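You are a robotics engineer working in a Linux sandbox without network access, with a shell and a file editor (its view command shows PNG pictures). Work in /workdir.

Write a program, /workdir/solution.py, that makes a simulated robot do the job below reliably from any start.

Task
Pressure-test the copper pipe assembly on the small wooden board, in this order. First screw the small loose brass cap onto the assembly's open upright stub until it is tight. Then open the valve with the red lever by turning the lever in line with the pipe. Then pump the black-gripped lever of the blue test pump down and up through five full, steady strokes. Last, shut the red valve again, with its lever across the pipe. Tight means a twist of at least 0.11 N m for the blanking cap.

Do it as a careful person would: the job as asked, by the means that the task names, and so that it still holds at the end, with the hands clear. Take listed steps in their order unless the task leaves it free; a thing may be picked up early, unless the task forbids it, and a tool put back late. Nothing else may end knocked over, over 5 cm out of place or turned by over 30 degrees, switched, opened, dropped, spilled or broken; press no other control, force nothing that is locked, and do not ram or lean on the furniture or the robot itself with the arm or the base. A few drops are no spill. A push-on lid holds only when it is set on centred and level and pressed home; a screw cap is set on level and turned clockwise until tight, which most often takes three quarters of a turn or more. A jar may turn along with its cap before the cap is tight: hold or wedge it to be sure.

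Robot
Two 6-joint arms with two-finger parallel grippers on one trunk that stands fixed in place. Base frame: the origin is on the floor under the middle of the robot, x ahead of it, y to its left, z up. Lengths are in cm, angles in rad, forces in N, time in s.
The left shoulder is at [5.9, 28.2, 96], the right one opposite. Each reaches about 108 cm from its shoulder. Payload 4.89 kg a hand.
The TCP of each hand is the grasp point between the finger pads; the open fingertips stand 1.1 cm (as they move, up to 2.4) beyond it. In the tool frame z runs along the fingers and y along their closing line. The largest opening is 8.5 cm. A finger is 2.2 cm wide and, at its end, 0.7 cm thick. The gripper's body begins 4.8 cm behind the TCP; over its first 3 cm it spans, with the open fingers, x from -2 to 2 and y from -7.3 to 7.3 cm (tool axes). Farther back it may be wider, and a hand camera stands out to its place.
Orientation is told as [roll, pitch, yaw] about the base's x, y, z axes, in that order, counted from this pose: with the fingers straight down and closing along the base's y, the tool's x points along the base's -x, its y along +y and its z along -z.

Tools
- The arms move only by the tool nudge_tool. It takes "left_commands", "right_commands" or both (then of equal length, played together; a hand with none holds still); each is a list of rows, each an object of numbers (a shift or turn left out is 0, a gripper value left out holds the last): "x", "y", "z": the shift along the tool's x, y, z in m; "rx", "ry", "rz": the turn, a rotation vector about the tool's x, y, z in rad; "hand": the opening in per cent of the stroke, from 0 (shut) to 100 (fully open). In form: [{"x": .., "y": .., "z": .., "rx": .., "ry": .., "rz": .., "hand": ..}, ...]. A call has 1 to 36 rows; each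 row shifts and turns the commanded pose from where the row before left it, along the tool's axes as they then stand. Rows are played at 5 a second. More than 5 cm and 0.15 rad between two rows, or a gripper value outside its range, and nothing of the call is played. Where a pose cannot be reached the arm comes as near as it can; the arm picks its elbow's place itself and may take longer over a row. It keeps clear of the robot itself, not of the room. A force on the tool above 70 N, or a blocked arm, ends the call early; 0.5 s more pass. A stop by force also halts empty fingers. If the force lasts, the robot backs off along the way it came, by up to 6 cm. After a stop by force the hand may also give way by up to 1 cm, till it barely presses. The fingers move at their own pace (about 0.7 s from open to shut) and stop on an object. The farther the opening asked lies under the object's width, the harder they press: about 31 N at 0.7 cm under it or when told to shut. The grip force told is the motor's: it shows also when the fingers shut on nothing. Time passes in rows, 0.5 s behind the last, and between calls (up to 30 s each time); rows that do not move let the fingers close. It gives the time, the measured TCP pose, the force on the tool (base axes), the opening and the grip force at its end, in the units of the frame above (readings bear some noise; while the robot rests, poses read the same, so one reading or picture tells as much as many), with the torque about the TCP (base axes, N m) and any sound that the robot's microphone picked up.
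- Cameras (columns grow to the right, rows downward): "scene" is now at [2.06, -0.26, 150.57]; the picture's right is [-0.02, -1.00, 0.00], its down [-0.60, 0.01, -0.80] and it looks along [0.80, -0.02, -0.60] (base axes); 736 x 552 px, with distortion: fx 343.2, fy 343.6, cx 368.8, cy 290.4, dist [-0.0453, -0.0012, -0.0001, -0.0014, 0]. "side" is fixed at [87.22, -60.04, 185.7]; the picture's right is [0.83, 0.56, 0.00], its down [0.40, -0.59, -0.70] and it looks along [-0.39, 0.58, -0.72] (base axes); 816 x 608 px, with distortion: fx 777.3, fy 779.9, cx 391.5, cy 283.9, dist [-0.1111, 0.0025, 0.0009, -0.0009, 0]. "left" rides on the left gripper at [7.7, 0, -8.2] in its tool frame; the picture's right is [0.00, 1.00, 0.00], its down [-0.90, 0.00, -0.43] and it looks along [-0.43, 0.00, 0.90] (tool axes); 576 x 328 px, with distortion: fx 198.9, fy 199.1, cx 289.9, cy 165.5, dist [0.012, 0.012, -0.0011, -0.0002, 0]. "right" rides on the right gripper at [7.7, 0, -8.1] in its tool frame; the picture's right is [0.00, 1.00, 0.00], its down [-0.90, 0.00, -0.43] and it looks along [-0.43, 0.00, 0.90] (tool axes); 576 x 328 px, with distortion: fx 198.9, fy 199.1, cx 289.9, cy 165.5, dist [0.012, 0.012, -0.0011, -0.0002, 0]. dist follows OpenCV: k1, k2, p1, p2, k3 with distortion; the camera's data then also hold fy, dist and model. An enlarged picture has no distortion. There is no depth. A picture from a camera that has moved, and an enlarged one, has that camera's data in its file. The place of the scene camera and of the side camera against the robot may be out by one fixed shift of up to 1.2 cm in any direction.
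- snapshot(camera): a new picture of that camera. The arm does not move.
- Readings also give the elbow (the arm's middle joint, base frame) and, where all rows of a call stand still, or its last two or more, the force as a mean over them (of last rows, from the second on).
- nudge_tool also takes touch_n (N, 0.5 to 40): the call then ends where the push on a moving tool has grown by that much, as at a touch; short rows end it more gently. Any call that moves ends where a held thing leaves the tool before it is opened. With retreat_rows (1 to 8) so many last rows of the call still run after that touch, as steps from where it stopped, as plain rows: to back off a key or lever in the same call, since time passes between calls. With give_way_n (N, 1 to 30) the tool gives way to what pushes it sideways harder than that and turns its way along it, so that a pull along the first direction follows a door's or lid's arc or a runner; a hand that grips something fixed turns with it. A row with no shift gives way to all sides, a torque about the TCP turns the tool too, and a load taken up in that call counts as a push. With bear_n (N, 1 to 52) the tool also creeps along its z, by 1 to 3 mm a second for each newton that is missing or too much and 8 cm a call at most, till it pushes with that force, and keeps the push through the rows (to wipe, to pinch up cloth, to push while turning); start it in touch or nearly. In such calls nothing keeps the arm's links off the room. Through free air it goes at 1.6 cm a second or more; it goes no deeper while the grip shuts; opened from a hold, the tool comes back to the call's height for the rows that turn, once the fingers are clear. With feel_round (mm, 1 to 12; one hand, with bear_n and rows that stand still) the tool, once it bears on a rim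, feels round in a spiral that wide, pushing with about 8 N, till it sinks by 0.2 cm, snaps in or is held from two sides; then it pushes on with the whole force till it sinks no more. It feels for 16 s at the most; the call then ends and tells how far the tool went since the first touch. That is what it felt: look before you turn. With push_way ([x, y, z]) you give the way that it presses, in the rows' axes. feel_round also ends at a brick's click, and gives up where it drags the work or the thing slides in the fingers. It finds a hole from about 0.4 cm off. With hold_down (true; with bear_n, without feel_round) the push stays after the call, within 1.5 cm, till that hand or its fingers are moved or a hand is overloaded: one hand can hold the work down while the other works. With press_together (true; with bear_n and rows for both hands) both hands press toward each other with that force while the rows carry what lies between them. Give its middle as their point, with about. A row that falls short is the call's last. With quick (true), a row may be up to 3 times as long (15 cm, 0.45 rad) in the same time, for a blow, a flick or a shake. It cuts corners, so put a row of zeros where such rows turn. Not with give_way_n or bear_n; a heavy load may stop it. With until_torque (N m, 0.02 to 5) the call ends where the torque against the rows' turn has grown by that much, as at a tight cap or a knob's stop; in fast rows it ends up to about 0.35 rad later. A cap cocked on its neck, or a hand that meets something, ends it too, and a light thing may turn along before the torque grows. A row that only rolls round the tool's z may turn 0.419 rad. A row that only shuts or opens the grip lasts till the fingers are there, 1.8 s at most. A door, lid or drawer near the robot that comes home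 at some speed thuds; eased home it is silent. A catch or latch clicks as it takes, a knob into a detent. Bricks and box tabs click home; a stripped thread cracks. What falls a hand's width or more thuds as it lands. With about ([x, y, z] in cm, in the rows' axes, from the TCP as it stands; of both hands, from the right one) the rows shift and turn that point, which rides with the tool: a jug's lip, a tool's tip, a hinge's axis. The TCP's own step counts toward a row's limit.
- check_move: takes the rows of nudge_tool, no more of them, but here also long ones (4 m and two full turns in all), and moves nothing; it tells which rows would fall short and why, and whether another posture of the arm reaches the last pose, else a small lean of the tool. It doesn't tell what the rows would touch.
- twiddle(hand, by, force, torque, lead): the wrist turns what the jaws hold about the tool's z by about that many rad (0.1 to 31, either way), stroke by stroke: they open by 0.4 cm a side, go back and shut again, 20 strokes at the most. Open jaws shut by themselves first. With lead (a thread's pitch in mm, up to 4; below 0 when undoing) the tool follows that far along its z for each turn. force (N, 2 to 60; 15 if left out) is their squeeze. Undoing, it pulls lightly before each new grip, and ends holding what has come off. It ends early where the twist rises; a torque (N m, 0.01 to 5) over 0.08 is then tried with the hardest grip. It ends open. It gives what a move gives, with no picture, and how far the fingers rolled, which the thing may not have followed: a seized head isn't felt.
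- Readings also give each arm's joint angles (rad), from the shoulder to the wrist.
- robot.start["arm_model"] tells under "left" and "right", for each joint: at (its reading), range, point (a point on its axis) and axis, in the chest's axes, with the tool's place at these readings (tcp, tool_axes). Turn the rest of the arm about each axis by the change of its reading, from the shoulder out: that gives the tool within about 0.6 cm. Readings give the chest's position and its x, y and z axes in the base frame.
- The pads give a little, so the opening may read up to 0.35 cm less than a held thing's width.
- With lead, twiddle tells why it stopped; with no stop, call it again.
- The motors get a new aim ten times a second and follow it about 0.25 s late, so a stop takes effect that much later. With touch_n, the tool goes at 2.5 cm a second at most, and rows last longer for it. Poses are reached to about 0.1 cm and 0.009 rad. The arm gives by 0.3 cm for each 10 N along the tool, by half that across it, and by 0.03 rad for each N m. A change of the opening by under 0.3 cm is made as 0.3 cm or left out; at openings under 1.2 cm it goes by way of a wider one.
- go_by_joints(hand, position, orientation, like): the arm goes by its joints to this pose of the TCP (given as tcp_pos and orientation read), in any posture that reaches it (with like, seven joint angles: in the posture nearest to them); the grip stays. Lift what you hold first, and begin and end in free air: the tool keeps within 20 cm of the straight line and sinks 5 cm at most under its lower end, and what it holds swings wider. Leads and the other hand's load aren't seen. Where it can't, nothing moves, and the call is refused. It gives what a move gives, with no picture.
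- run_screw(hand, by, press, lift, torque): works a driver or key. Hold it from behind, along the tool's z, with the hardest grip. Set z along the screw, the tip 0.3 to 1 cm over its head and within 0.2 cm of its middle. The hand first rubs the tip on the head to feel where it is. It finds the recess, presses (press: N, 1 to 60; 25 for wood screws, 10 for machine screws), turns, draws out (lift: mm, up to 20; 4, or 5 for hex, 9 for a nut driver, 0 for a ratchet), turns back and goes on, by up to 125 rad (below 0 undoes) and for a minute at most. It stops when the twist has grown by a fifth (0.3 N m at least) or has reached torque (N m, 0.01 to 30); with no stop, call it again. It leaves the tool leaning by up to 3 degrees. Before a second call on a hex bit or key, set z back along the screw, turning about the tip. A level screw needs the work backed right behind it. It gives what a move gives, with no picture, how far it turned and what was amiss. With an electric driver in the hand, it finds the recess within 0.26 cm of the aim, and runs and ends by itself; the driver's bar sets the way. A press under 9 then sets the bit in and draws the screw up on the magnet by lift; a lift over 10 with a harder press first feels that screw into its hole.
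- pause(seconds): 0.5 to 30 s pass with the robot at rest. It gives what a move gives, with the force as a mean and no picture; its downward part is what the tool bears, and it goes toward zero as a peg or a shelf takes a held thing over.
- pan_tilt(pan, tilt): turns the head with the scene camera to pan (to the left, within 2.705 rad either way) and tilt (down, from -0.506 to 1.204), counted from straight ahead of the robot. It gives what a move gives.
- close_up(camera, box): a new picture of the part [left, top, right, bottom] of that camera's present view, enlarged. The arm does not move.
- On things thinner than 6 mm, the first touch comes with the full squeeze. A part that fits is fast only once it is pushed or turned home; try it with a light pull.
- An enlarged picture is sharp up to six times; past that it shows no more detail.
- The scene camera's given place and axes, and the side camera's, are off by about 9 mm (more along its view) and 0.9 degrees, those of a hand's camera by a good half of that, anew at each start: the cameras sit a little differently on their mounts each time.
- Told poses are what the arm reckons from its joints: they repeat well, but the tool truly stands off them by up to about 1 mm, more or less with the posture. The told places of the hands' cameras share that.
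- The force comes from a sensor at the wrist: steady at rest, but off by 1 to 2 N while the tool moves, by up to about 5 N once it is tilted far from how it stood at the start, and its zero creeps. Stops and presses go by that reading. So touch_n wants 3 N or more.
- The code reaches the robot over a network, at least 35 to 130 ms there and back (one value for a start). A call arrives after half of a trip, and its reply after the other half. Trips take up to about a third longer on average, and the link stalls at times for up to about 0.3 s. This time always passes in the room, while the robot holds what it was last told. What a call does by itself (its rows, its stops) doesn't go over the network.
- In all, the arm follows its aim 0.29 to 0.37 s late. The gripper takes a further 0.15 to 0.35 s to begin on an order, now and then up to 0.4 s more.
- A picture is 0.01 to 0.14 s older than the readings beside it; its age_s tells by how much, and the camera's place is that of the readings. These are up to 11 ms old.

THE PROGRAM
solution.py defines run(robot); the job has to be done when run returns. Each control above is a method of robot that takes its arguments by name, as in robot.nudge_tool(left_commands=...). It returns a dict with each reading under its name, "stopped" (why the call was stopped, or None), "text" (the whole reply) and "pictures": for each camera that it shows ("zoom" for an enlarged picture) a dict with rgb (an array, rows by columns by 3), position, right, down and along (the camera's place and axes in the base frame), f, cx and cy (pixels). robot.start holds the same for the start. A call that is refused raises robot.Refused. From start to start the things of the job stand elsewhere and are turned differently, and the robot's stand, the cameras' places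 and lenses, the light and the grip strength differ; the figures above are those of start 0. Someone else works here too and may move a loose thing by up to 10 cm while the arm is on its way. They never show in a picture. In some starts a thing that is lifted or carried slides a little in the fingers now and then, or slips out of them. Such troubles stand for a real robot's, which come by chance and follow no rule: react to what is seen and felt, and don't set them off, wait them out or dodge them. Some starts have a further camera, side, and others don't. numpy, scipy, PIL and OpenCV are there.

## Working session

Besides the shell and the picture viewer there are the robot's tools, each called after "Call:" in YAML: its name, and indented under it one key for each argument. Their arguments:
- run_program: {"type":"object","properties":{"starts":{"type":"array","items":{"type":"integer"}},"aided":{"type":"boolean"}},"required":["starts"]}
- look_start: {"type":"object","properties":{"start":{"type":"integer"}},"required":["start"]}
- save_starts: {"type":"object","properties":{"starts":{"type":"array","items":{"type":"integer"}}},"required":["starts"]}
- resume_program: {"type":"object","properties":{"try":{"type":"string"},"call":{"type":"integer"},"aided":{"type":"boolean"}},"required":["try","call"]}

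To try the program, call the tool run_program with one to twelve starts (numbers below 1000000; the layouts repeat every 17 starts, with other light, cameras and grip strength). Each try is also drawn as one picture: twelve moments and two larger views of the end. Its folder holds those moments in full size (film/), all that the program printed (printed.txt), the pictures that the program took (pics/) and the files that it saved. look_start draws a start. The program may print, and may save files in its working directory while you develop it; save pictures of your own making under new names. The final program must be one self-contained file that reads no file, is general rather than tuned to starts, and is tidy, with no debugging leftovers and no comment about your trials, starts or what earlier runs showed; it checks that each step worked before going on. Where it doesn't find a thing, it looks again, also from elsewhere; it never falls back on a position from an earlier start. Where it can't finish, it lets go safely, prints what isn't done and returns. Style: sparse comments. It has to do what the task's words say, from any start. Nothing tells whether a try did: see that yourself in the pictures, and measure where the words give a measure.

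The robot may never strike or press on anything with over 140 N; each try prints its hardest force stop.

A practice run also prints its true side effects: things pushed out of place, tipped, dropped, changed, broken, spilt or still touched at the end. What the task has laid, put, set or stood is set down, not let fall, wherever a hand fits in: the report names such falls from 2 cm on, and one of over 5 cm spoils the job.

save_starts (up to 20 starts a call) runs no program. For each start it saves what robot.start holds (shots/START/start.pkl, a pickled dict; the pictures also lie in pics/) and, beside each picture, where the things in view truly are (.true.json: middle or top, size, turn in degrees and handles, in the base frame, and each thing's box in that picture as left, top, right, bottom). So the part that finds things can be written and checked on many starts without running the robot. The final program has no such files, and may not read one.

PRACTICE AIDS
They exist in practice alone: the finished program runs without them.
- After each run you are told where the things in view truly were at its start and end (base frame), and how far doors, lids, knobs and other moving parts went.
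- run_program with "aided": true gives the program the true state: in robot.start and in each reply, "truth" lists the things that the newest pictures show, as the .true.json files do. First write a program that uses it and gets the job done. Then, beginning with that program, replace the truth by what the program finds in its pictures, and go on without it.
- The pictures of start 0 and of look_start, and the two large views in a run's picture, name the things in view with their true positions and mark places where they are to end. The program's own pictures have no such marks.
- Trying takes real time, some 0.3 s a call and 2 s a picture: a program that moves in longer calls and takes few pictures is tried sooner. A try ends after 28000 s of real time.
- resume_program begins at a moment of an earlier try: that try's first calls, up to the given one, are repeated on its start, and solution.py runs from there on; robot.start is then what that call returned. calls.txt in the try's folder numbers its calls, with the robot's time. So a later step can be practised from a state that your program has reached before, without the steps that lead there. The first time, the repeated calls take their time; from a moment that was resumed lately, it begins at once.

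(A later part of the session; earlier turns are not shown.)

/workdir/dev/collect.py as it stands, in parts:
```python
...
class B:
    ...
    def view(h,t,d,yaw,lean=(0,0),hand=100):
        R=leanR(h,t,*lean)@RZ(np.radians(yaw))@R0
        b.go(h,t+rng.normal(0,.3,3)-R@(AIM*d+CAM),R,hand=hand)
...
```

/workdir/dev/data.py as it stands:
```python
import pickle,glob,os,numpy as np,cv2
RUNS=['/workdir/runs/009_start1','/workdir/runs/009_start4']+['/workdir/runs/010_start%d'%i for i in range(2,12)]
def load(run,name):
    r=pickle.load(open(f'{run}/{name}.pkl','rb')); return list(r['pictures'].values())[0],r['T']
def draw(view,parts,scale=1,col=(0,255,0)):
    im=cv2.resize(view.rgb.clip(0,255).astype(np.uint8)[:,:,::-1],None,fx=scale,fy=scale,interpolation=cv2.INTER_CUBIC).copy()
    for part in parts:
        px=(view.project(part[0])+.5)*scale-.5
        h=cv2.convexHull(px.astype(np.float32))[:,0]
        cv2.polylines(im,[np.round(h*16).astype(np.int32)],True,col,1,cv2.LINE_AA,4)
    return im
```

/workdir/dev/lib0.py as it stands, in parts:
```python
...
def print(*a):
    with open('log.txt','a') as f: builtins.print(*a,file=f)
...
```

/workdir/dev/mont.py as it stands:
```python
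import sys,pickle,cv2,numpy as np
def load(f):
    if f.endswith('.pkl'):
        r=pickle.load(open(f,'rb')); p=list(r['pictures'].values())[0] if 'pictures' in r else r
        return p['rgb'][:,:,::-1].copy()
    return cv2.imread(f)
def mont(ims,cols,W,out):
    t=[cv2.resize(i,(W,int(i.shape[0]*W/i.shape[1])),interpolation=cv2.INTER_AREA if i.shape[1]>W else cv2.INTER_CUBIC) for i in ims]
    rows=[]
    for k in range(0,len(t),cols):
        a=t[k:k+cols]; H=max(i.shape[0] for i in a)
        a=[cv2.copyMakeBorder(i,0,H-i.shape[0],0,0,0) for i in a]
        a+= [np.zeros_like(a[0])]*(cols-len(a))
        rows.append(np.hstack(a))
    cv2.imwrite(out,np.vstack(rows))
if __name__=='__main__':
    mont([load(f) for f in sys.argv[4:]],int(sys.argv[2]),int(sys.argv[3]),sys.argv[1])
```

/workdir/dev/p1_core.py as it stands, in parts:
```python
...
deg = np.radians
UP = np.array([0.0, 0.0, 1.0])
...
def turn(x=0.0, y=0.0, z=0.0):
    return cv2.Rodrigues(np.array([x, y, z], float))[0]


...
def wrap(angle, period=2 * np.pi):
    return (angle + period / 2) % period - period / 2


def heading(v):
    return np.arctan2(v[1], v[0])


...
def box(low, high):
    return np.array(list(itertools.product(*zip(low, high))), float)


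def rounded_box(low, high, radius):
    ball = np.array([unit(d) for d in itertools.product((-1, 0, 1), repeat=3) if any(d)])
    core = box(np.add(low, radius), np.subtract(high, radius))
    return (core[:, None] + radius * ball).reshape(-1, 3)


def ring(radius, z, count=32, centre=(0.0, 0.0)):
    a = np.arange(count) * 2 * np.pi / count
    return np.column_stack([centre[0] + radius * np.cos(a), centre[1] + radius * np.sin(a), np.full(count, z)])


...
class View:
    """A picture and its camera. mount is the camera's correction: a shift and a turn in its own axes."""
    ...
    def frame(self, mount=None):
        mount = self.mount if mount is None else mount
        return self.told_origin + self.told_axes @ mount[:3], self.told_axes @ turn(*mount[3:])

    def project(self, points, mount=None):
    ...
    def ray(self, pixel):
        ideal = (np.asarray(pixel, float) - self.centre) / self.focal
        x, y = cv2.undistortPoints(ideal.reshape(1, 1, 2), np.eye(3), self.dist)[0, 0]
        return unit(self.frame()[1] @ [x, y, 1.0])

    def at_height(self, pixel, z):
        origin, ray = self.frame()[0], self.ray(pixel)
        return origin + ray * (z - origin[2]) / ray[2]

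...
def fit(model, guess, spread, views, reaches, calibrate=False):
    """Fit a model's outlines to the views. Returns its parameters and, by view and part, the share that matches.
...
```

```bash
cd /workdir/dev; R=../runs/010_start3; Q=../runs/010_start6; python mont.py ../pics/a.png 3 576 $R/p0.pkl $R/p1.pkl $R/p2.pkl $R/p3.pkl $R/p4.pkl $R/p5.pkl $Q/p0.pkl $Q/p1.pkl $Q/p2.pkl; python -c "
from data import *
p,T=load(RUNS[3],'p0')
for k,v in T.items(): print(k,v)
"; cat ../shots/0/*.true.json 2>/dev/null | head -5; ls ../shots/0 ../shots/0/pics
```

```text
test manifold {'name': 'test manifold', 'centre': [79.0, 6.5, 95.5], 'size': [33.0, 14.0, 11.0], 'yaw': -90.0, 'tilt': 0, 'foot_top_z': [90.0, 101.0]}
test line valve {'name': 'test line valve', 'centre': [80.0, -5.4, 98.1], 'handles': [[80.0, -7.5, 98.2]], 'moves': 'turns', 'axis': [0.0, 0.0, 1.0], 'pivot': [80.0, -2.0, 97.4], 'now': 90.0, 'shut_open': [0.0, 90.0]}
test pump lever {'name': 'test pump lever', 'centre': [76.3, -35.0, 121.9], 'handles': [[68.5, -35.0, 125.5]], 'moves': 'turns', 'axis': [0.0, -1.0, 0.0], 'pivot': [98.0, -35.0, 113.6], 'now': -0.0, 'shut_open': [0.0, 30.0]}
pipe bender lever {'name': 'pipe bender lever', 'centre': [70.6, 38.1, 96.7], 'handles': [[66.0, 33.0, 97.5]], 'moves': 'turns', 'axis': [0.0, 0.0, 1.0], 'pivot': [84.0, 53.0, 96.0], 'now': 0.0, 'shut_open': [0.0, 130.0]}
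release valve {'name': 'release valve', 'centre': [75.0, 5.6, 98.1], 'handles': [[75.0, 3.5, 98.2]], 'moves': 'turns', 'axis': [0.0, 0.0, 1.0], 'pivot': [75.0, 9.0, 97.4], 'now': 0.0, 'shut_open': [0.0, 90.0]}
blanking cap {'name': 'blanking cap', 'centre': [80.0, 19.0, 102.2], 'size': [2.8, 3.2, 2.4], 'yaw': -90.0, 'tilt': 0, 'foot_top_z': [101.0, 103.4]}
spanners drawer {'name': 'spanners drawer', 'centre': [76.9, -1.0, 70.7], 'handles': [[56.0, -1.0, 71.4]], 'moves': 'slides', 'axis': [-1.0, 0.0, 0.0], 'now': 0.0, 'shut_open': [0.0, 36.0]}
last length of the copper pipe {'name': 'last length of the copper pipe', 'centre': [65.0, 61.0, 90.5], 'moves': 'turns', 'axis': [0.0, 0.0, 1.0], 'pivot': [65.0, 66.8, 90.6], 'now': -0.0, 'shut_open': [0.0, 45.0]}
pliers {'name': 'pliers', 'centre': [107.2, -24.9, 148.8], 'size': [17.3, 4.0, 1.6], 'yaw': -105.0, 'tilt': 1, 'foot_top_z': [147.8, 149.7], 'handles': [[109.0, -21.2, 148.7]]}
../shots/0:
pics
start.pkl

../shots/0/pics:
000_left.json
000_left.png
000_left.true.json
000_right.json
000_right.png
000_right.true.json
000_scene.json
000_scene.png
000_scene.true.json
000_side.json
000_side.png
000_side.true.json
```

View /workdir/pics/a.png

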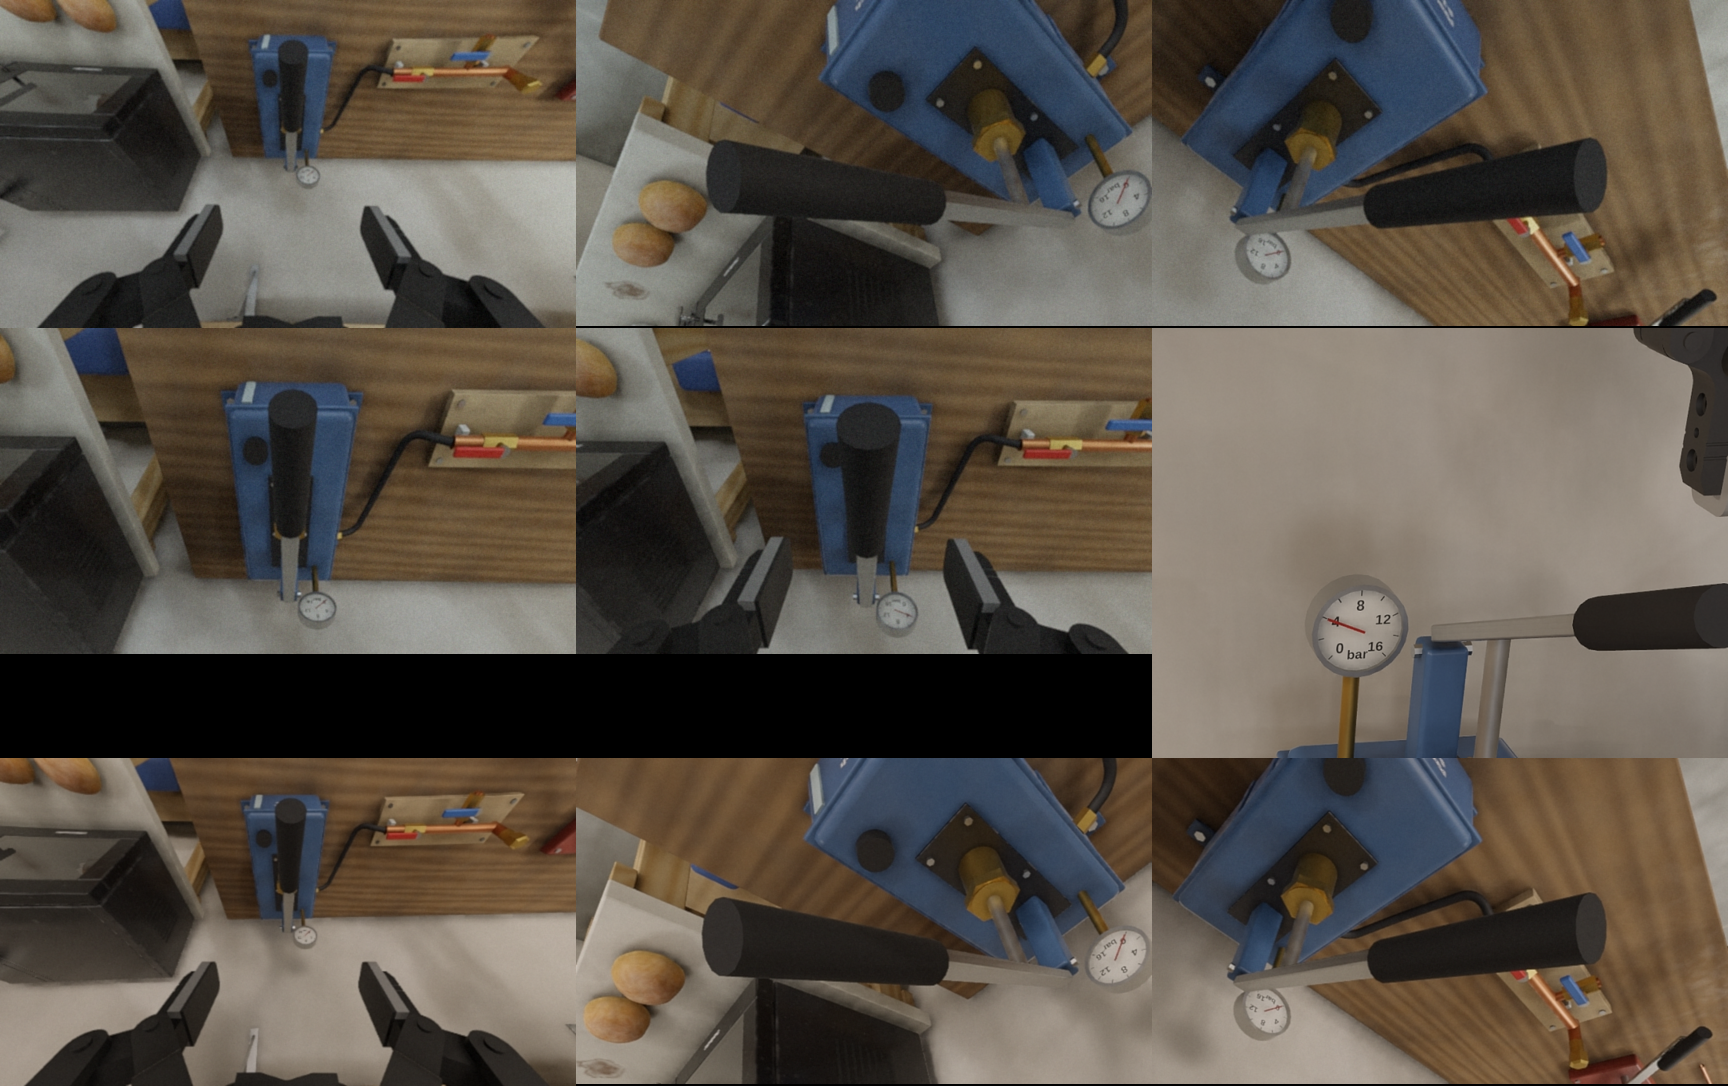

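```bash
cd /workdir/dev; cat > t3.py <<'E'
from p1_core import *
from data import *
np.set_printoptions(precision=2,suppress=True,linewidth=200)
run='/workdir/runs/010_start3'
m=np.zeros(6)
V={n:View(load(run,n)[0],m) for n in('p1','p2','p3','s2')}
T=load(run,'p0')[1]; o=np.array(T['test pump lever']['pivot']); o[2]=90
def tri(**k):
    A=np.zeros((3,3));b=np.zeros(3)
    for n,px in k.items():
        r=V[n].ray(px);P=np.eye(3)-np.outer(r,r);A+=P;b+=P@V[n].frame()[0]
    return np.linalg.solve(A,b)-o
print('lid front -y',tri(p1=(246,78),p3=(223,77)),tri(p1=(246,78),s2=(443,438)))
print('lid front +y',tri(p2=(334,92),p3=(357,77)),tri(p2=(334,92),s2=(247,400)))
print('lid back +y',tri(p1=(555,130),p3=(335,252),s2=(192,247)))
print('plate f+',tri(p1=(401,47),p2=(229,112)))
print('plate f-',tri(p1=(351,103),p2=(184,58)))
print('filler',tri(p1=(310,91),p2=(200,25),p3=(256,123)))
print('gauge',tri(p1=(546,200),p2=(115,252),p3=(317,279)))
print('grip end',tri(p1=(147,176),p2=(438,174),p3=(293,82)))
print('grip start',tri(p1=(358,200),p2=(225,205),p3=(291,203)))
E
python t3.py
```

```text
lid front -y [-24.5   -8.75  10.24] [-19.86 -15.51  -2.66]
lid front +y [-25.47   8.77  12.08] [-24.95   9.87   9.04]
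lid back +y [ 8.6   8.8  10.46]
plate f+ [-16.     3.72  13.13]
plate f- [-16.34  -3.02  13.62]
filler [-20.34  -4.27  14.27]
gauge [ 2.64  5.14 23.22]
grip end [-34.86   0.27  38.04]
grip start [-22.61   0.33  32.99]
```

```bash
cd /workdir/dev; cat > t4.py <<'E'
from p1_core import *
from data import *
from mont import mont
np.set_printoptions(precision=2,suppress=True,linewidth=220)
def model(x,pose):
    g0,g1,gr,gz, l0,l1,lw,lz, p0,p1,pw,pz, fx,fy,fr,fz0,fz1, bw,bh, t0,t1,tw=x
    Q=turn(y=deg(22))
    lever=lambda p:p@Q.T+[0,0,23.6]
    cyl=lambda a,r:ring(r,0)[:,[2,0,1]]+[-a,0,gz]
    parts=[(lever(np.vstack([cyl(g0,gr),cyl(g1,gr)])),dark),(box((l0,-lw,lz-.3),(l1,lw,lz)),blue),(box((p0,-pw,pz-.3),(p1,pw,pz)),dark),
      (np.vstack([ring(fr,fz0,centre=(fx,fy)),ring(fr,fz1,centre=(fx,fy))]),dark),(lever(box((-g0,-bw,-bh),(0,bw,bh))),None),(box((t0,-tw,0),(t1,tw,lz)),blue)]
    return [(p+pose,c) for p,c in parts]
x0=np.array([24.5,37.5,1.4,0, -25,8.5,8.7,11.3, -16,3,3.5,12.8, -20.3,-4.3,1.7,12.5,14.3, .9,.4, -24,8,8]); res=[];ims=[]
for run in RUNS:
    m=np.zeros(6); V=[]
    for n in ('p0','p1','p2','p3','p4'):
        p,T=load(run,n); V.append(View(p,m))
    pose=np.array(T['test pump lever']['pivot'])-[0,0,23.6]
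    f=lambda x:model(x,pose)
    sp=np.full(len(x0),.6); sp[3]=.001
    x,q=fit(f,x0,sp,V,[1.5,1,1,.6,.5,.4,.3,.3,.2,.2],True)
    print(x,m[:3],np.degrees(m[3:]),q.mean(0)); res.append(x)
    if run==RUNS[3]: ims=[draw(v,f(x),1) for v in V[1:]+[View(load(run,'s2')[0],np.zeros(6))]]
print(np.median(res,0)); print(np.std(res,0))
mont(ims,3,576,'/workdir/pics/a.png')
E
python t4.py
```

```text
[ 24.9   37.89   1.36  -0.   -25.36   9.23   8.85  11.06 -15.91   3.89   3.46  12.37 -19.92  -4.91   1.73  12.04  13.52   0.9    0.49 -24.6    9.19   8.82] [ 0.17 -0.61  0.79] [ 0.08  0.4  -0.34] [0.79 0.67 0.73 0.7  0.74 0.64]
[ 25.18  37.94   1.31  -0.   -25.56   8.38   8.75  11.24 -16.02   3.14   3.44  12.69 -20.15  -4.85   1.76  12.75  13.5    0.9    0.48 -24.71   8.34   8.73] [ 0.48 -0.14  0.18] [ 0.15 -0.26 -0.26] [0.61 0.65 0.66 0.73 0.61 0.62]
[ 25.09  37.94   1.34  -0.   -25.44   8.93   8.83  11.15 -16.11   3.57   3.43  12.58 -20.09  -4.95   1.71  12.33  13.65   0.91   0.48 -24.63   8.91   8.82] [-0.13  0.25 -0.03] [0.3  0.27 0.27] [0.62 0.66 0.72 0.87 0.73 0.64]
[ 25.01  37.96   1.34  -0.   -25.42   9.11   8.84  11.12 -16.03   3.72   3.43  12.52 -20.01  -4.94   1.71  12.09  13.57   0.9    0.5  -24.55   9.09   8.84] [-0.16 -0.21 -0.52] [-0.17 -0.03 -0.48] [0.7  0.66 0.74 0.84 0.73 0.65]
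[ 25.17  38.02   1.34  -0.   -25.53   8.88   8.86  11.06 -16.02   3.53   3.48  12.54 -20.15  -4.95   1.75  12.45  13.58   0.89   0.52 -24.78   8.84   8.85] [ 0.48 -0.11 -0.21] [ 0.06 -0.3  -0.32] [0.67 0.64 0.66 0.77 0.66 0.61]
[ 25.08  37.92   1.34   0.   -24.17   8.85   8.81  11.16 -15.97   3.55   3.46  12.58 -20.1   -4.92   1.73  12.43  13.66   0.88   0.49 -24.64   8.82   8.79] [-0.04  0.23 -0.19] [-0.37 -0.35 -0.33] [0.71 0.66 0.68 0.81 0.7  0.63]
[ 25.06  37.97   1.36  -0.   -25.42   9.12   8.84  11.06 -16.06   3.78   3.48  12.47 -20.01  -4.95   1.76  12.11  13.53   0.9    0.5  -24.59   9.1    8.83] [ 0.01  0.04 -0.32] [ 0.4  -0.2   0.01] [0.83 0.68 0.73 0.84 0.72 0.64]
[ 25.02  38.01   1.36   0.   -25.35   9.31   8.88  10.94 -16.     3.9    3.48  12.37 -20.    -4.99   1.74  12.09  13.52   0.88  -0.51 -24.53   9.3    8.86] [-0.21 -0.35  0.26] [ 0.94 -0.34 -0.36] [0.83 0.68 0.73 0.87 0.76 0.65]
[ 24.99  37.89   1.36   0.   -25.42   8.95   8.81  11.28 -15.94   3.62   3.46  12.58 -20.09  -4.9    1.7   12.1   13.86   0.91   0.51 -24.58   8.91   8.8 ] [-0.1  -0.26  1.3 ] [ 0.78  0.21 -0.45] [0.62 0.59 0.67 0.69 0.62 0.58]
[ 25.14  38.04   1.35   0.   -25.54   8.77   8.81  11.18 -16.11   3.45   3.44  12.58 -20.24  -4.94   1.71  12.45  13.78   0.89   0.48 -24.71   8.72   8.8 ] [-0.26  0.05  0.18] [-0.04  0.34  0.08] [0.7  0.64 0.67 0.83 0.67 0.62]
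[ 25.15  37.99   1.35  -0.   -25.55   8.61   8.76  11.37 -16.31   3.3    3.42  12.77 -20.26  -4.91   1.72  12.42  13.86   0.89   0.48 -24.63   8.59   8.75] [ 0.08 -0.08  0.16] [-0.5  -0.27  0.2 ] [0.86 0.67 0.74 0.81 0.71 0.64]
[ 24.99  37.85   1.36   0.   -24.15   8.85   8.8   11.23 -15.93   3.5    3.46  12.67 -20.02  -4.95   1.72  12.5   13.89   0.9    0.52 -24.53   8.81   8.78] [0.69 0.22 1.12] [-0.06  0.46 -0.34] [0.6  0.63 0.67 0.67 0.64 0.6 ]
[ 25.07  37.95   1.35  -0.   -25.42   8.91   8.82  11.15 -16.02   3.56   3.46  12.58 -20.09  -4.94   1.73  12.37  13.61   0.9    0.49 -24.61   8.87   8.81]
[0.08 0.05 0.01 0.   0.49 0.25 0.04 0.11 0.11 0.22 0.02 0.11 0.1  0.03 0.02 0.21 0.14 0.01 0.28 0.07 0.25 0.04]
```

View /workdir/pics/a.png

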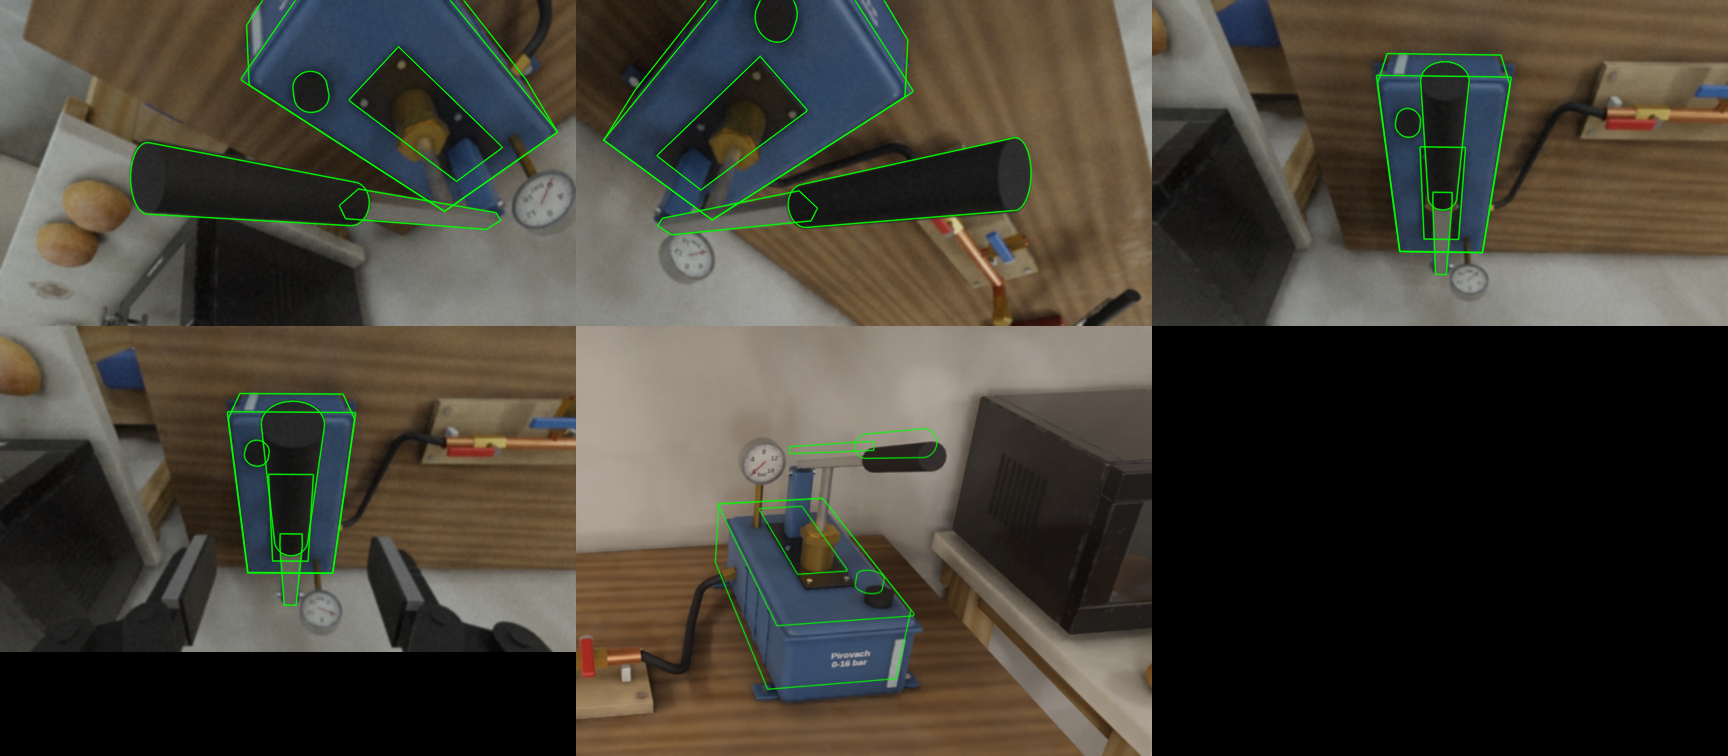

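```bash
cd /workdir/dev; cat > calib.py <<'E'
from p1_core import *
from data import *
LEV=rounded_box((-7.68,-.78,7.8),(-.25,.78,8.55),.25)
def model(x,board=True):
    parts=[(LEV@turn(z=x[4]).T,red),(LEV@turn(z=np.pi/2).T+[-5,11,0],blue),(ring(1.18,11,centre=(0,21)),None),(np.vstack([ring(1.18,11,centre=(0,21)),ring(1.18,8.5,centre=(0,21))]),None)]
    if board: parts+=[(box((-6,-8,0),(6,25,1.8)),None)]
    R=turn(z=x[3])
    return [(p@R.T+x[:3],c) for p,c in parts]
out={}
for run in RUNS:
    m=np.zeros(6); V=[]
    for n in ('m0','m1','m2','m3','t0','t1'):
        p,T=load(run,n); V.append(View(p,m))
    pose=np.array(T['test line valve']['pivot'])-[0,0,7.4]
    x0=np.r_[pose,0,0]
    x,q=fit(lambda x:model(x)[:2],x0,[2,2,2,.1,.05],V,[1.5,1.5,1,.6,.4],True)
    x,q=fit(model,x,[2,2,2,.1,.05],V,[.8,.6,.4,.3,.3,.2,.2,.15],True)
    out[run]=(m,x,x[:3]-pose)
pickle.dump(out,open('calib.pkl','wb'))
E
python calib.py; cat > t5.py <<'E'
from p1_core import *
from data import *
from mont import mont
np.set_printoptions(precision=3,suppress=True,linewidth=220)
C=pickle.load(open('calib.pkl','rb'))
def model(x):
    r0,r1,zs,zt,zb=x[4:]
    top=ring(r1,zt,6); sh=ring(r0,zs,6); bo=ring(r0,zb,6)
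    return [(p@turn(z=x[3]).T+x[:3],None) for p in (np.vstack([top,sh,bo]),np.vstack([top,sh]),top)]
res=[];ims=[]
for run in RUNS:
    m,xm,off=C[run]; V=[]
    for n in ('c1','c2','c3'):
        p,T=load(run,n); V.append(View(p,m))
    c=np.array(T['blanking cap']['centre']); cy=deg(T['blanking cap']['yaw'])
    x0=np.r_[c+off,cy+deg(0),1.617,1.25,.8,1.2,-1.2]
    best=None
    for d in (0,30):
        x0[3]=cy+deg(d)
        x,q=fit(model,x0,[.3,.3,.001,.1,.1,.2,.2,.1,.1],V,[.4,.3,.2,.2,.15,.1,.1])
        if best is None or q.mean()>best[1].mean(): best=x,q
    x,q=best
    print(x[:3]-c-off,np.degrees(x[3]-cy).round(1),x[4:],q.mean(0)); res.append(x[4:])
    if run in RUNS[2:5]: ims+=[draw(v,model(x),1) for v in V]
print(np.median(res,0)); print(np.std(res,0))
mont(ims,3,576,'/workdir/pics/a.png')
E
python t5.py
cat > t6.py <<'E'
from p1_core import *
from data import *
from mont import mont
ims=[]
for run in (RUNS[0],RUNS[4],RUNS[7]):
  for n in ('s1','m0','c1','s0'):
    v=View(load(run,n)[0],np.zeros(6)); L=np.log(v.rgb+4)
    b=L[...,1]-L[...,2]-0.7*(L[...,0]-L[...,1])
    ims.append(cv2.applyColorMap((b*255).clip(0,255).astype(np.uint8),cv2.COLORMAP_JET))
mont(ims,4,440,'/workdir/pics/b.png')
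E
python t6.py
```

```text
[0.026 0.015 0.   ] 29.9 [ 1.606  1.204  0.804  1.225 -1.193] [0.935 0.948 0.971]
[0.018 0.062 0.   ] 30.6 [ 1.598  1.202  0.801  1.235 -1.172] [0.933 0.92  1.   ]
[-0.01  -0.006 -0.   ] 30.0 [ 1.609  1.207  0.761  1.195 -1.213] [0.937 0.943 0.996]
[-0.03   0.007  0.   ] 30.0 [ 1.604  1.199  0.842  1.28  -1.128] [0.967 0.986 0.964]
[0.052 0.003 0.   ] 29.7 [ 1.606  1.206  0.786  1.223 -1.188] [0.911 0.886 0.931]
[ 0.044 -0.04   0.   ] 29.7 [ 1.597  1.201  0.858  1.295 -1.125] [0.921 0.92  0.961]
[-0.001 -0.007  0.   ] 30.1 [ 1.606  1.201  0.775  1.213 -1.194] [0.915 0.931 0.977]
[-0.081 -0.022  0.   ] 30.0 [ 1.583  1.191  0.902  1.347 -1.061] [0.97  0.958 0.982]
[0.079 0.004 0.   ] 30.1 [ 1.602  1.207  0.78   1.231 -1.187] [0.916 0.925 0.957]
[-0.04   0.003 -0.   ] 30.0 [ 1.599  1.199  0.713  1.168 -1.23 ] [0.93  0.935 0.934]
[-0.022 -0.028  0.   ] 30.0 [ 1.605  1.203  0.823  1.245 -1.166] [0.955 0.965 0.94 ]
[0.038 0.066 0.   ] 29.7 [ 1.604  1.205  0.79   1.223 -1.191] [0.918 0.938 0.997]
[ 1.604  1.203  0.796  1.228 -1.188]
[0.007 0.004 0.047 0.046 0.044]
```

View /workdir/pics/a.png

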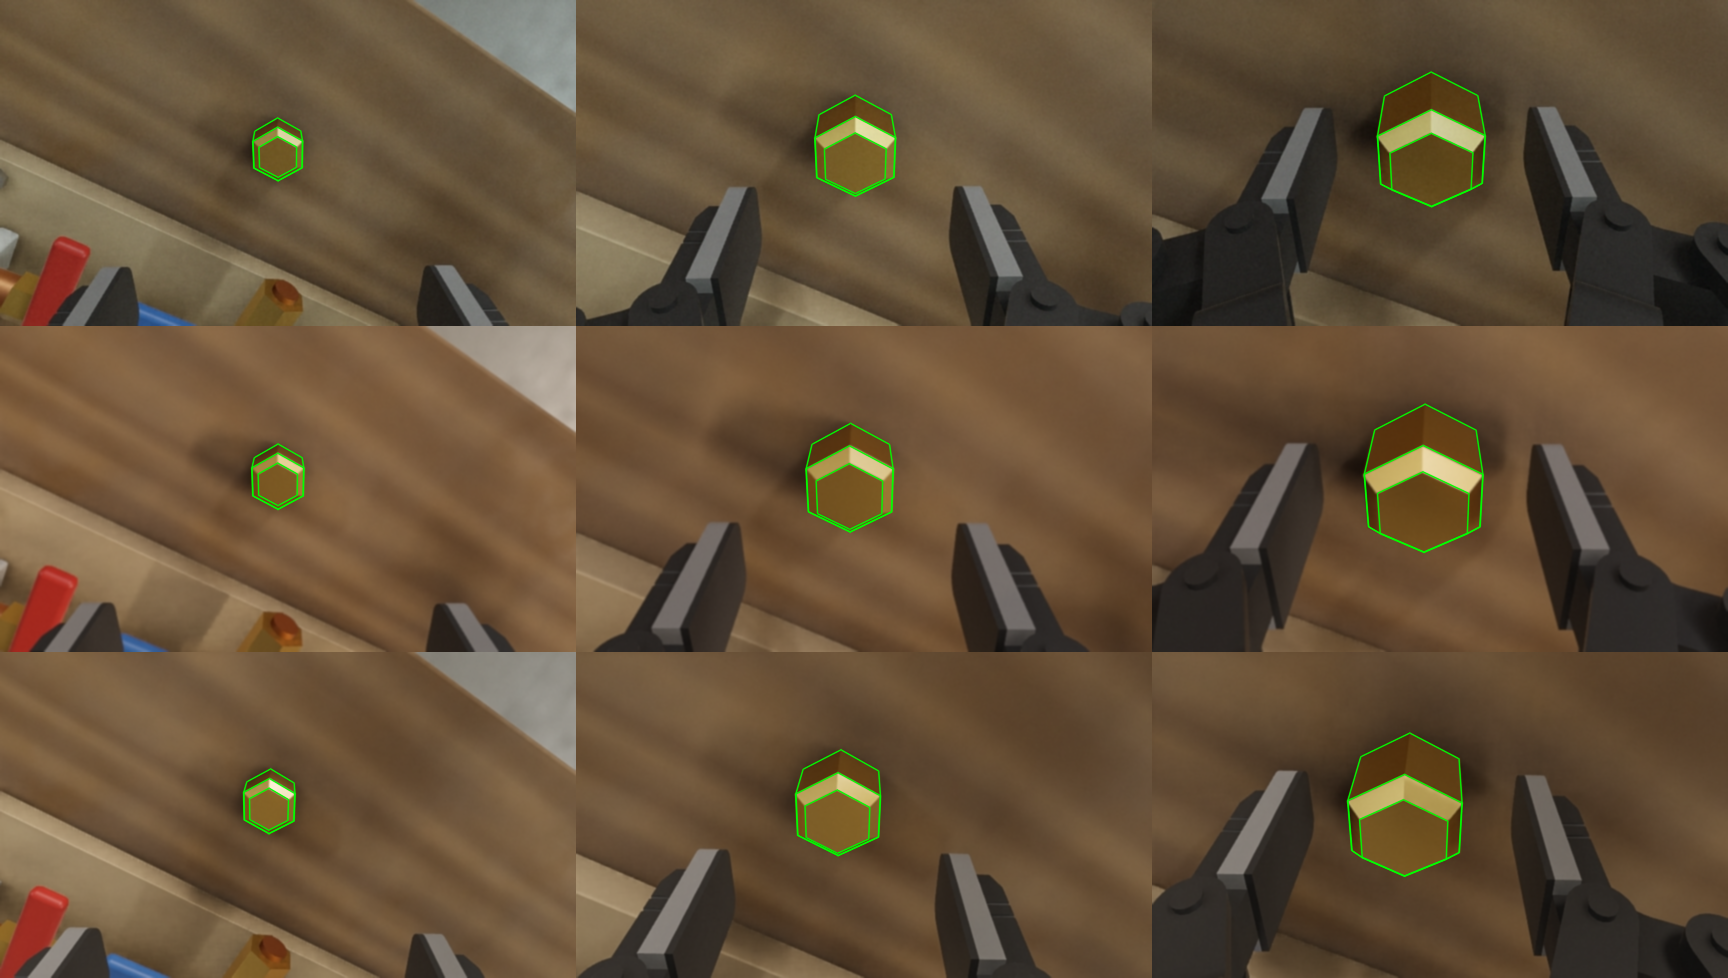

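View /workdir/pics/b.png

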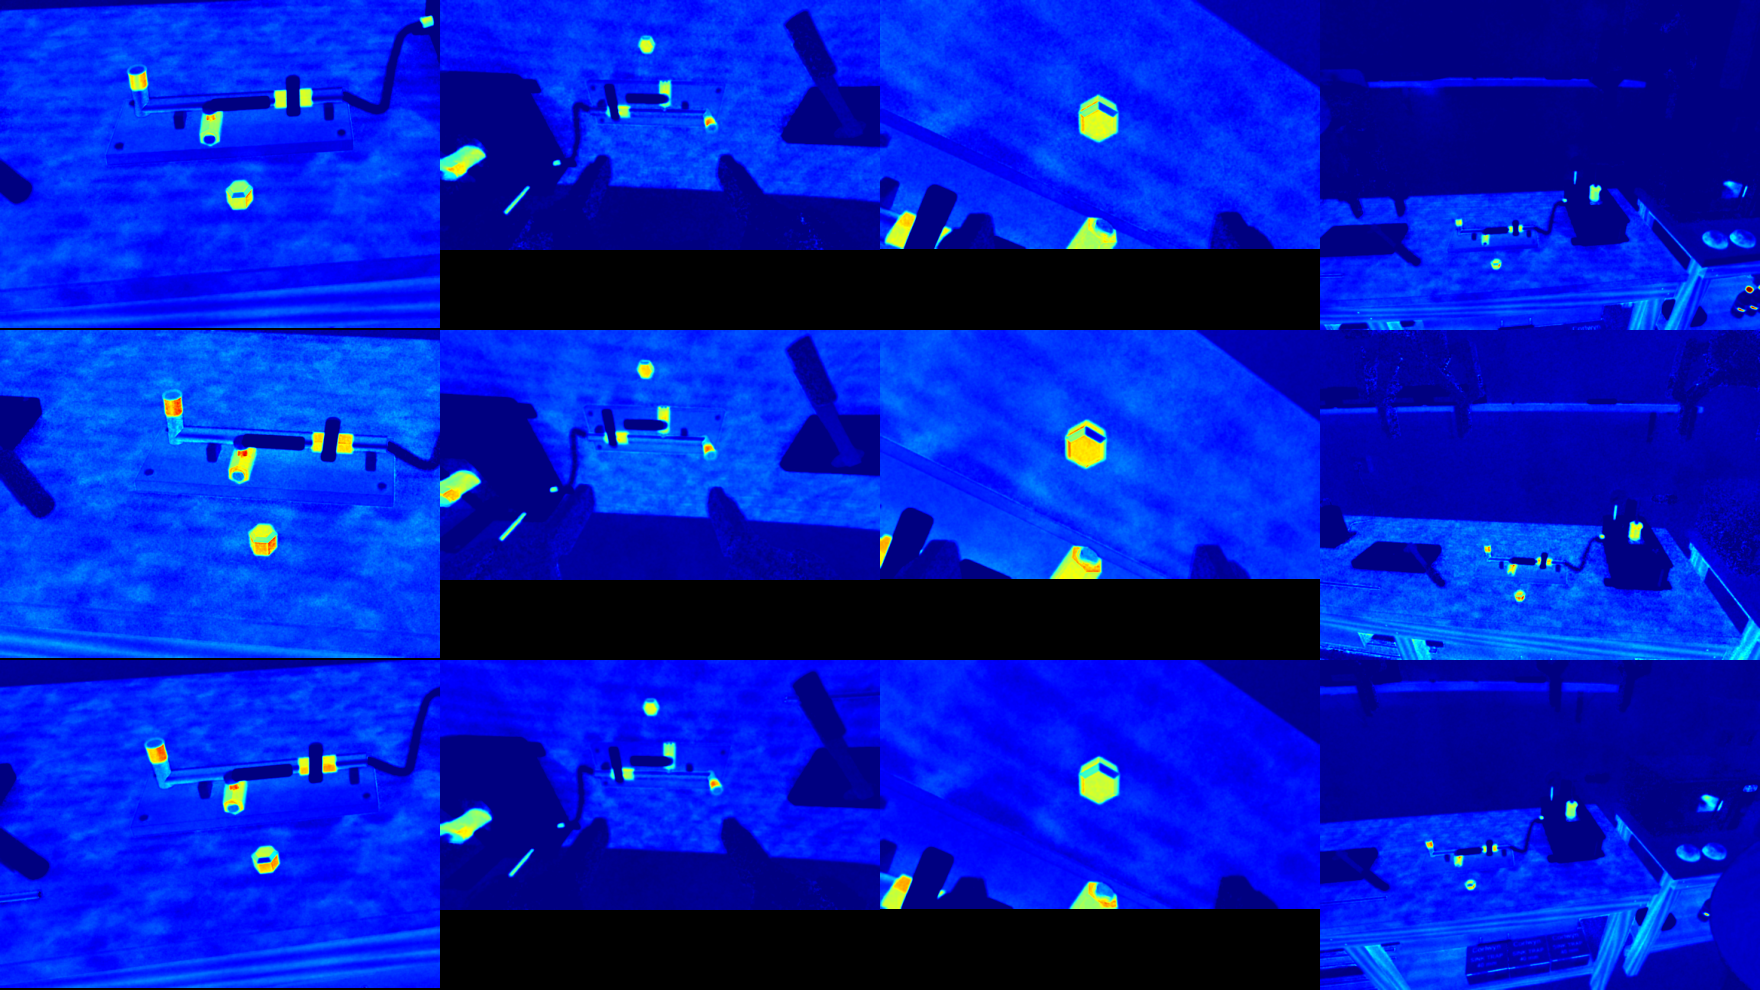

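```bash
cd /workdir/dev; cat > p2_things.py <<'E'
from p1_core import *  # DEV


# ---------------------------------------------------------------- the things
# Assembly: origin on the bench under the red lever's pivot, y toward the stub. Pose: x, y, z, yaw, lever angle.
# Pump: origin on the bench under the lever's pivot, the lever toward -x. Pose: x, y, z, yaw.
# Cap: origin in its middle, z toward its closed end, x toward a corner.

LEVER = rounded_box((-7.68, -0.78, 7.8), (-0.25, 0.78, 8.55), 0.25)
BLUE_LEVER = LEVER @ turn(z=np.pi / 2).T + [-5, 11, 0]
BOARD = box((-6, -8, 0), (6, 25, 1.8))
STUB = np.array([0.0, 21.0, 11.0])
SHUT, OPEN = 0.0, np.pi / 2

TANK = box((-24.6, -8.8, 0), (9.2, 8.8, 11.05))
PUMP_PIVOT = np.array([0.0, 0.0, 23.6])
PUMP_REST, PUMP_TRAVEL = deg(22), deg(30)
GRIP = np.vstack([ring(1.35, -25), ring(1.35, -38)])[:, ::-1] @ turn(y=PUMP_REST).T + PUMP_PIVOT

CAP = np.vstack([ring(1.6, -1.2, 6), ring(1.6, 0.8, 6), ring(1.2, 1.2, 6)])


def placed(points, pose):
    return points @ turn(z=pose[3]).T + pose[:3]


def assembly_model(pose):
    rim = ring(1.18, 0) + STUB
    parts = [(LEVER @ turn(z=pose[4]).T, red), (BLUE_LEVER, blue), (BOARD, None),
             (rim, None), (np.vstack([rim, rim - 2.5 * UP]), None)]
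    return [(placed(corners, pose), cue) for corners, cue in parts]


def pump_model(pose):
    bar = box((-25, -0.9, -0.5), (0, 0.9, 0.5)) @ turn(y=PUMP_REST).T + PUMP_PIVOT
    plate = box((-16, -3.47, 12.1), (3.9, 3.47, 12.4))
    filler = np.vstack([ring(1.74, 12.1), ring(1.74, 13.5)]) + [-20, -5, 0]
    parts = [(GRIP, dark), (TANK, blue), (plate, dark), (filler, dark), (bar, None)]
    return [(placed(corners, pose), cue) for corners, cue in parts]


def blobs(mask, least):
    """The middles and areas of a mask's patches, the largest first."""
    _, _, stats, middles = cv2.connectedComponentsWithStats(mask.astype(np.uint8))
    areas = stats[:, cv2.CC_STAT_AREA]
    return [(middles[k], areas[k]) for k in 1 + np.argsort(-areas[1:]) if areas[k] >= least]


def covers(view, corners):
    """The area in pixels that a convex part takes up."""
    return cv2.contourArea(cv2.convexHull(view.project(corners).astype(np.float32))) + 1e-6


def red_mask(view):
    return view.rgb[..., 0] > 2.3 * view.rgb[..., 1] + 10


def blue_mask(view):
    return view.rgb[..., 2] > 1.35 * view.rgb[..., 0] + 8


def find_assembly(view):
    """A red and a blue lever at the right distance from each other, on a board of the right size."""
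    origin = view.frame()[0]
    offset = BLUE_LEVER.mean(0) - LEVER.mean(0)
    best, found = 0.35, None
    pairs = itertools.product(blobs(red_mask(view), 10)[:12], blobs(blue_mask(view), 10)[:20])
    for (red_pixel, red_area), (blue_pixel, blue_area) in pairs:
        rays = np.array([view.ray(red_pixel), view.ray(blue_pixel)])
        if rays[:, 2].max() > -0.15:
            continue
        to_red, to_blue = rays / -rays[:, 2:]
        drop = np.linalg.norm(offset) / np.linalg.norm(to_blue - to_red)
        yaw = wrap(heading(to_blue - to_red) - heading(offset))
        pose = np.array([*(origin + drop * to_red - turn(z=yaw) @ LEVER.mean(0)), yaw, SHUT])
        shares = [area / covers(view, placed(part, pose)) for area, part in ((red_area, LEVER), (blue_area, BLUE_LEVER))]
        if not 10 < drop < 130 or min(shares) < 0.3 or max(shares) > 2:
            continue
        pose, match = fit_along_rays(view, lambda p: assembly_model(p)[:3], pose, [0.15, 0.05])
        if match.min() > 0.2 and match.mean() > best:
            best, found = match.mean(), pose
    return found


def fit_along_rays(view, model, guess, spread):
    return fit(model, guess, [8, 8, 8, *spread], [view], [2.5, 2.5, 2, 2, 1.5, 1.5, 1, 1, 0.6])


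def find_pump(view, bench):
    """A blue tank that stands on the bench, with a dark grip over one end."""
    mask = blue_mask(view)
    core = TANK.mean(0)
    best, found = 0.35, None
    for pixel, area in blobs(cv2.morphologyEx(mask.astype(np.uint8), cv2.MORPH_CLOSE, np.ones((5, 5))), 400)[:6]:
        if view.ray(pixel)[2] > -0.15:
            continue
        middle = view.at_height(pixel, bench + core[2])
        for yaw in np.arange(-9, 9) * deg(20):
            pose = np.array([*(middle - turn(z=yaw) @ core), yaw])
            if not 0.45 < area / covers(view, placed(TANK, pose)) < 1.5:
                continue
            pose, _ = fit(lambda p: pump_model(p)[1:2], pose, [6, 6, 2, 0.3], [view], [6, 4, 3, 2])
            pose, match = fit(pump_model, pose, [3, 3, 2, 0.1], [view], [3, 2, 1.5, 1, 0.6])
            if match.mean() > best:
                best, found = match.mean(), pose
    print(best)  # DEV
    return found
E
cat > t7.py <<'E'
from p2_things import *
from data import *
import json,time
np.set_printoptions(precision=2,suppress=True,linewidth=220)
def test(p,T,tag):
    v=View(p,np.zeros(6)); t=time.time()
    a=find_assembly(v); t1=time.time()
    piv=np.array(T['test line valve']['pivot'])-[0,0,7.4]; pp=np.array(T['test pump lever']['pivot'])-[0,0,23.6]
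    b=find_pump(v,90)
    print(tag,None if a is None else np.r_[a[:3]-piv,np.degrees(a[3:])],'pump',None if b is None else np.r_[b[:3]-pp,np.degrees(b[3:])],round(t1-t,2),round(time.time()-t1,2))
for s in range(17):
    st=pickle.load(open(f'../shots/{s}/start.pkl','rb'))
    j=json.load(open(f'../shots/{s}/pics/000_scene.true.json')); j=j if isinstance(j,list) else [x for x in j.values() if isinstance(x,list)][0]
    T={t['name']:t for t in j}
    test(st['pictures']['scene'],T,s)
for run in RUNS:
    for n in ('m0','p0'):
        p,T=load(run,n); test(p,T,n)
E
python t7.py | paste - -
```

```text
0.7804386905646847	0 [-0.93  1.12  1.25 -0.43  0.33] pump [-0.01  0.75  0.48  0.  ] 0.04 0.15
0.6703444151582763	1 [ 1.7   3.08  0.76 -0.1   0.92] pump [ 3.45  2.45 -0.44  0.52] 0.03 0.49
0.7597653131580187	2 [-0.92  0.62  0.03  0.77  0.59] pump [ 0.27  0.5  -0.41  0.97] 0.03 0.6
0.6313256923237536	3 [-1.4  -0.69 -1.58 -0.15 -0.07] pump [-0.69 -1.38 -1.79 -1.  ] 0.05 0.19
0.7655737692430847	4 [-0.67 -0.09  1.11  0.98 -0.42] pump [ 0.14 -0.12  1.19  0.34] 0.05 0.64
0.7259718691222093	5 [-0.24  0.28  0.18 -0.2   0.69] pump [ 0.64 -0.05 -0.48  0.33] 0.04 0.63
0.7617145183402784	6 [-0.76  0.34  0.83  0.24  0.25] pump [-0.25  0.13  0.74  0.19] 0.03 0.74
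0.665860429379862	7 [ 0.    0.49  0.46 -2.03  1.3 ] pump [ 0.91 -0.05 -1.04 -0.65] 0.04 0.61
0.8362218128116474	8 [ 1.19 -1.64  0.28  0.05 -0.54] pump [ 1.57 -2.49  0.7  -1.45] 0.04 0.26
0.740585707195549	9 [0.73 1.06 1.02 0.48 0.51] pump [1.83 0.94 0.48 0.92] 0.04 0.59
0.6265640933546744	10 [-0.68  0.34 -1.14  0.75 -0.56] pump [ 0.01  0.25 -0.88  0.1 ] 0.05 0.57
0.8324175346685243	11 [ 0.68 -0.15  0.23  0.27  0.02] pump [ 1.28 -0.88  0.31 -0.4 ] 0.04 1.45
0.7891272814839315	12 [ 1.48  1.48  0.22  1.   -0.24] pump [2.49 1.25 0.22 0.4 ] 0.04 0.89
0.7901250278949737	13 [-0.14  2.45  1.68  1.42  0.02] pump [1.21 2.54 1.57 1.02] 0.05 1.74
0.8181360851656556	14 [-0.15 -0.26 -0.11  0.61 -0.33] pump [ 0.04 -0.7   0.4  -0.55] 0.04 0.72
0.5878035472538268	15 [-0.3  -0.23 -2.69  1.16 -0.7 ] pump [ 1.02 -0.85 -2.83  0.19] 0.04 0.5
0.7311358677433318	16 [-0.34 -0.05  0.87  0.81 -0.32] pump [ 0.89 -0.52  0.63  0.31] 0.04 0.66
0.35	m0 [ 0.2  -0.29 -0.46 -0.1  -0.11] pump None 0.04 0.67
0.35	p0 None pump None 0.01 0.01
0.35	m0 [-0.65 -0.64 -0.02 -1.29  1.04] pump None 0.04 0.3
0.35	p0 None pump None 0.01 0.01
0.35	m0 [-0.09 -0.41 -0.65 -0.1  -0.09] pump None 0.04 0.88
0.35	p0 None pump None 0.0 0.0
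0.35	m0 [-0.33 -0.47  0.32 -0.45  0.34] pump None 0.03 0.33
0.8269258965120443	p0 None pump [ 0.54  0.2  -0.38 -0.13] 0.0 0.06
0.35	m0 [-0.66 -0.65 -0.03 -1.34  0.94] pump None 0.04 0.24
0.35	p0 None pump None 0.01 0.01
0.35	m0 [ 0.31 -1.21 -0.97 -0.27 -0.19] pump None 0.03 0.21
0.35	p0 None pump None 0.01 0.01
0.35	m0 [-0.11 -0.34  0.15 -0.36 -0.18] pump None 0.04 0.54
0.35	p0 None pump None 0.01 0.01
0.35	m0 [ 0.53  0.08  0.13  0.07 -0.1 ] pump None 0.1 0.87
0.35	p0 None pump None 0.01 0.01
0.35	m0 [-0.49 -0.78 -0.52 -0.52  1.14] pump None 0.04 0.18
0.35	p0 None pump None 0.01 0.01
0.35	m0 [ 0.78  0.07 -0.4   0.14  0.17] pump None 0.04 0.88
0.35	p0 None pump None 0.01 0.01
0.35	m0 [ 0.51  0.56 -0.85 -0.16  1.18] pump None 0.04 0.57
0.35	p0 None pump None 0.0 0.01
0.35	m0 [-1.07 -0.41  0.52 -0.05 -0.01] pump None 0.04 0.39
0.35	p0 None pump None 0.01 0.01
```

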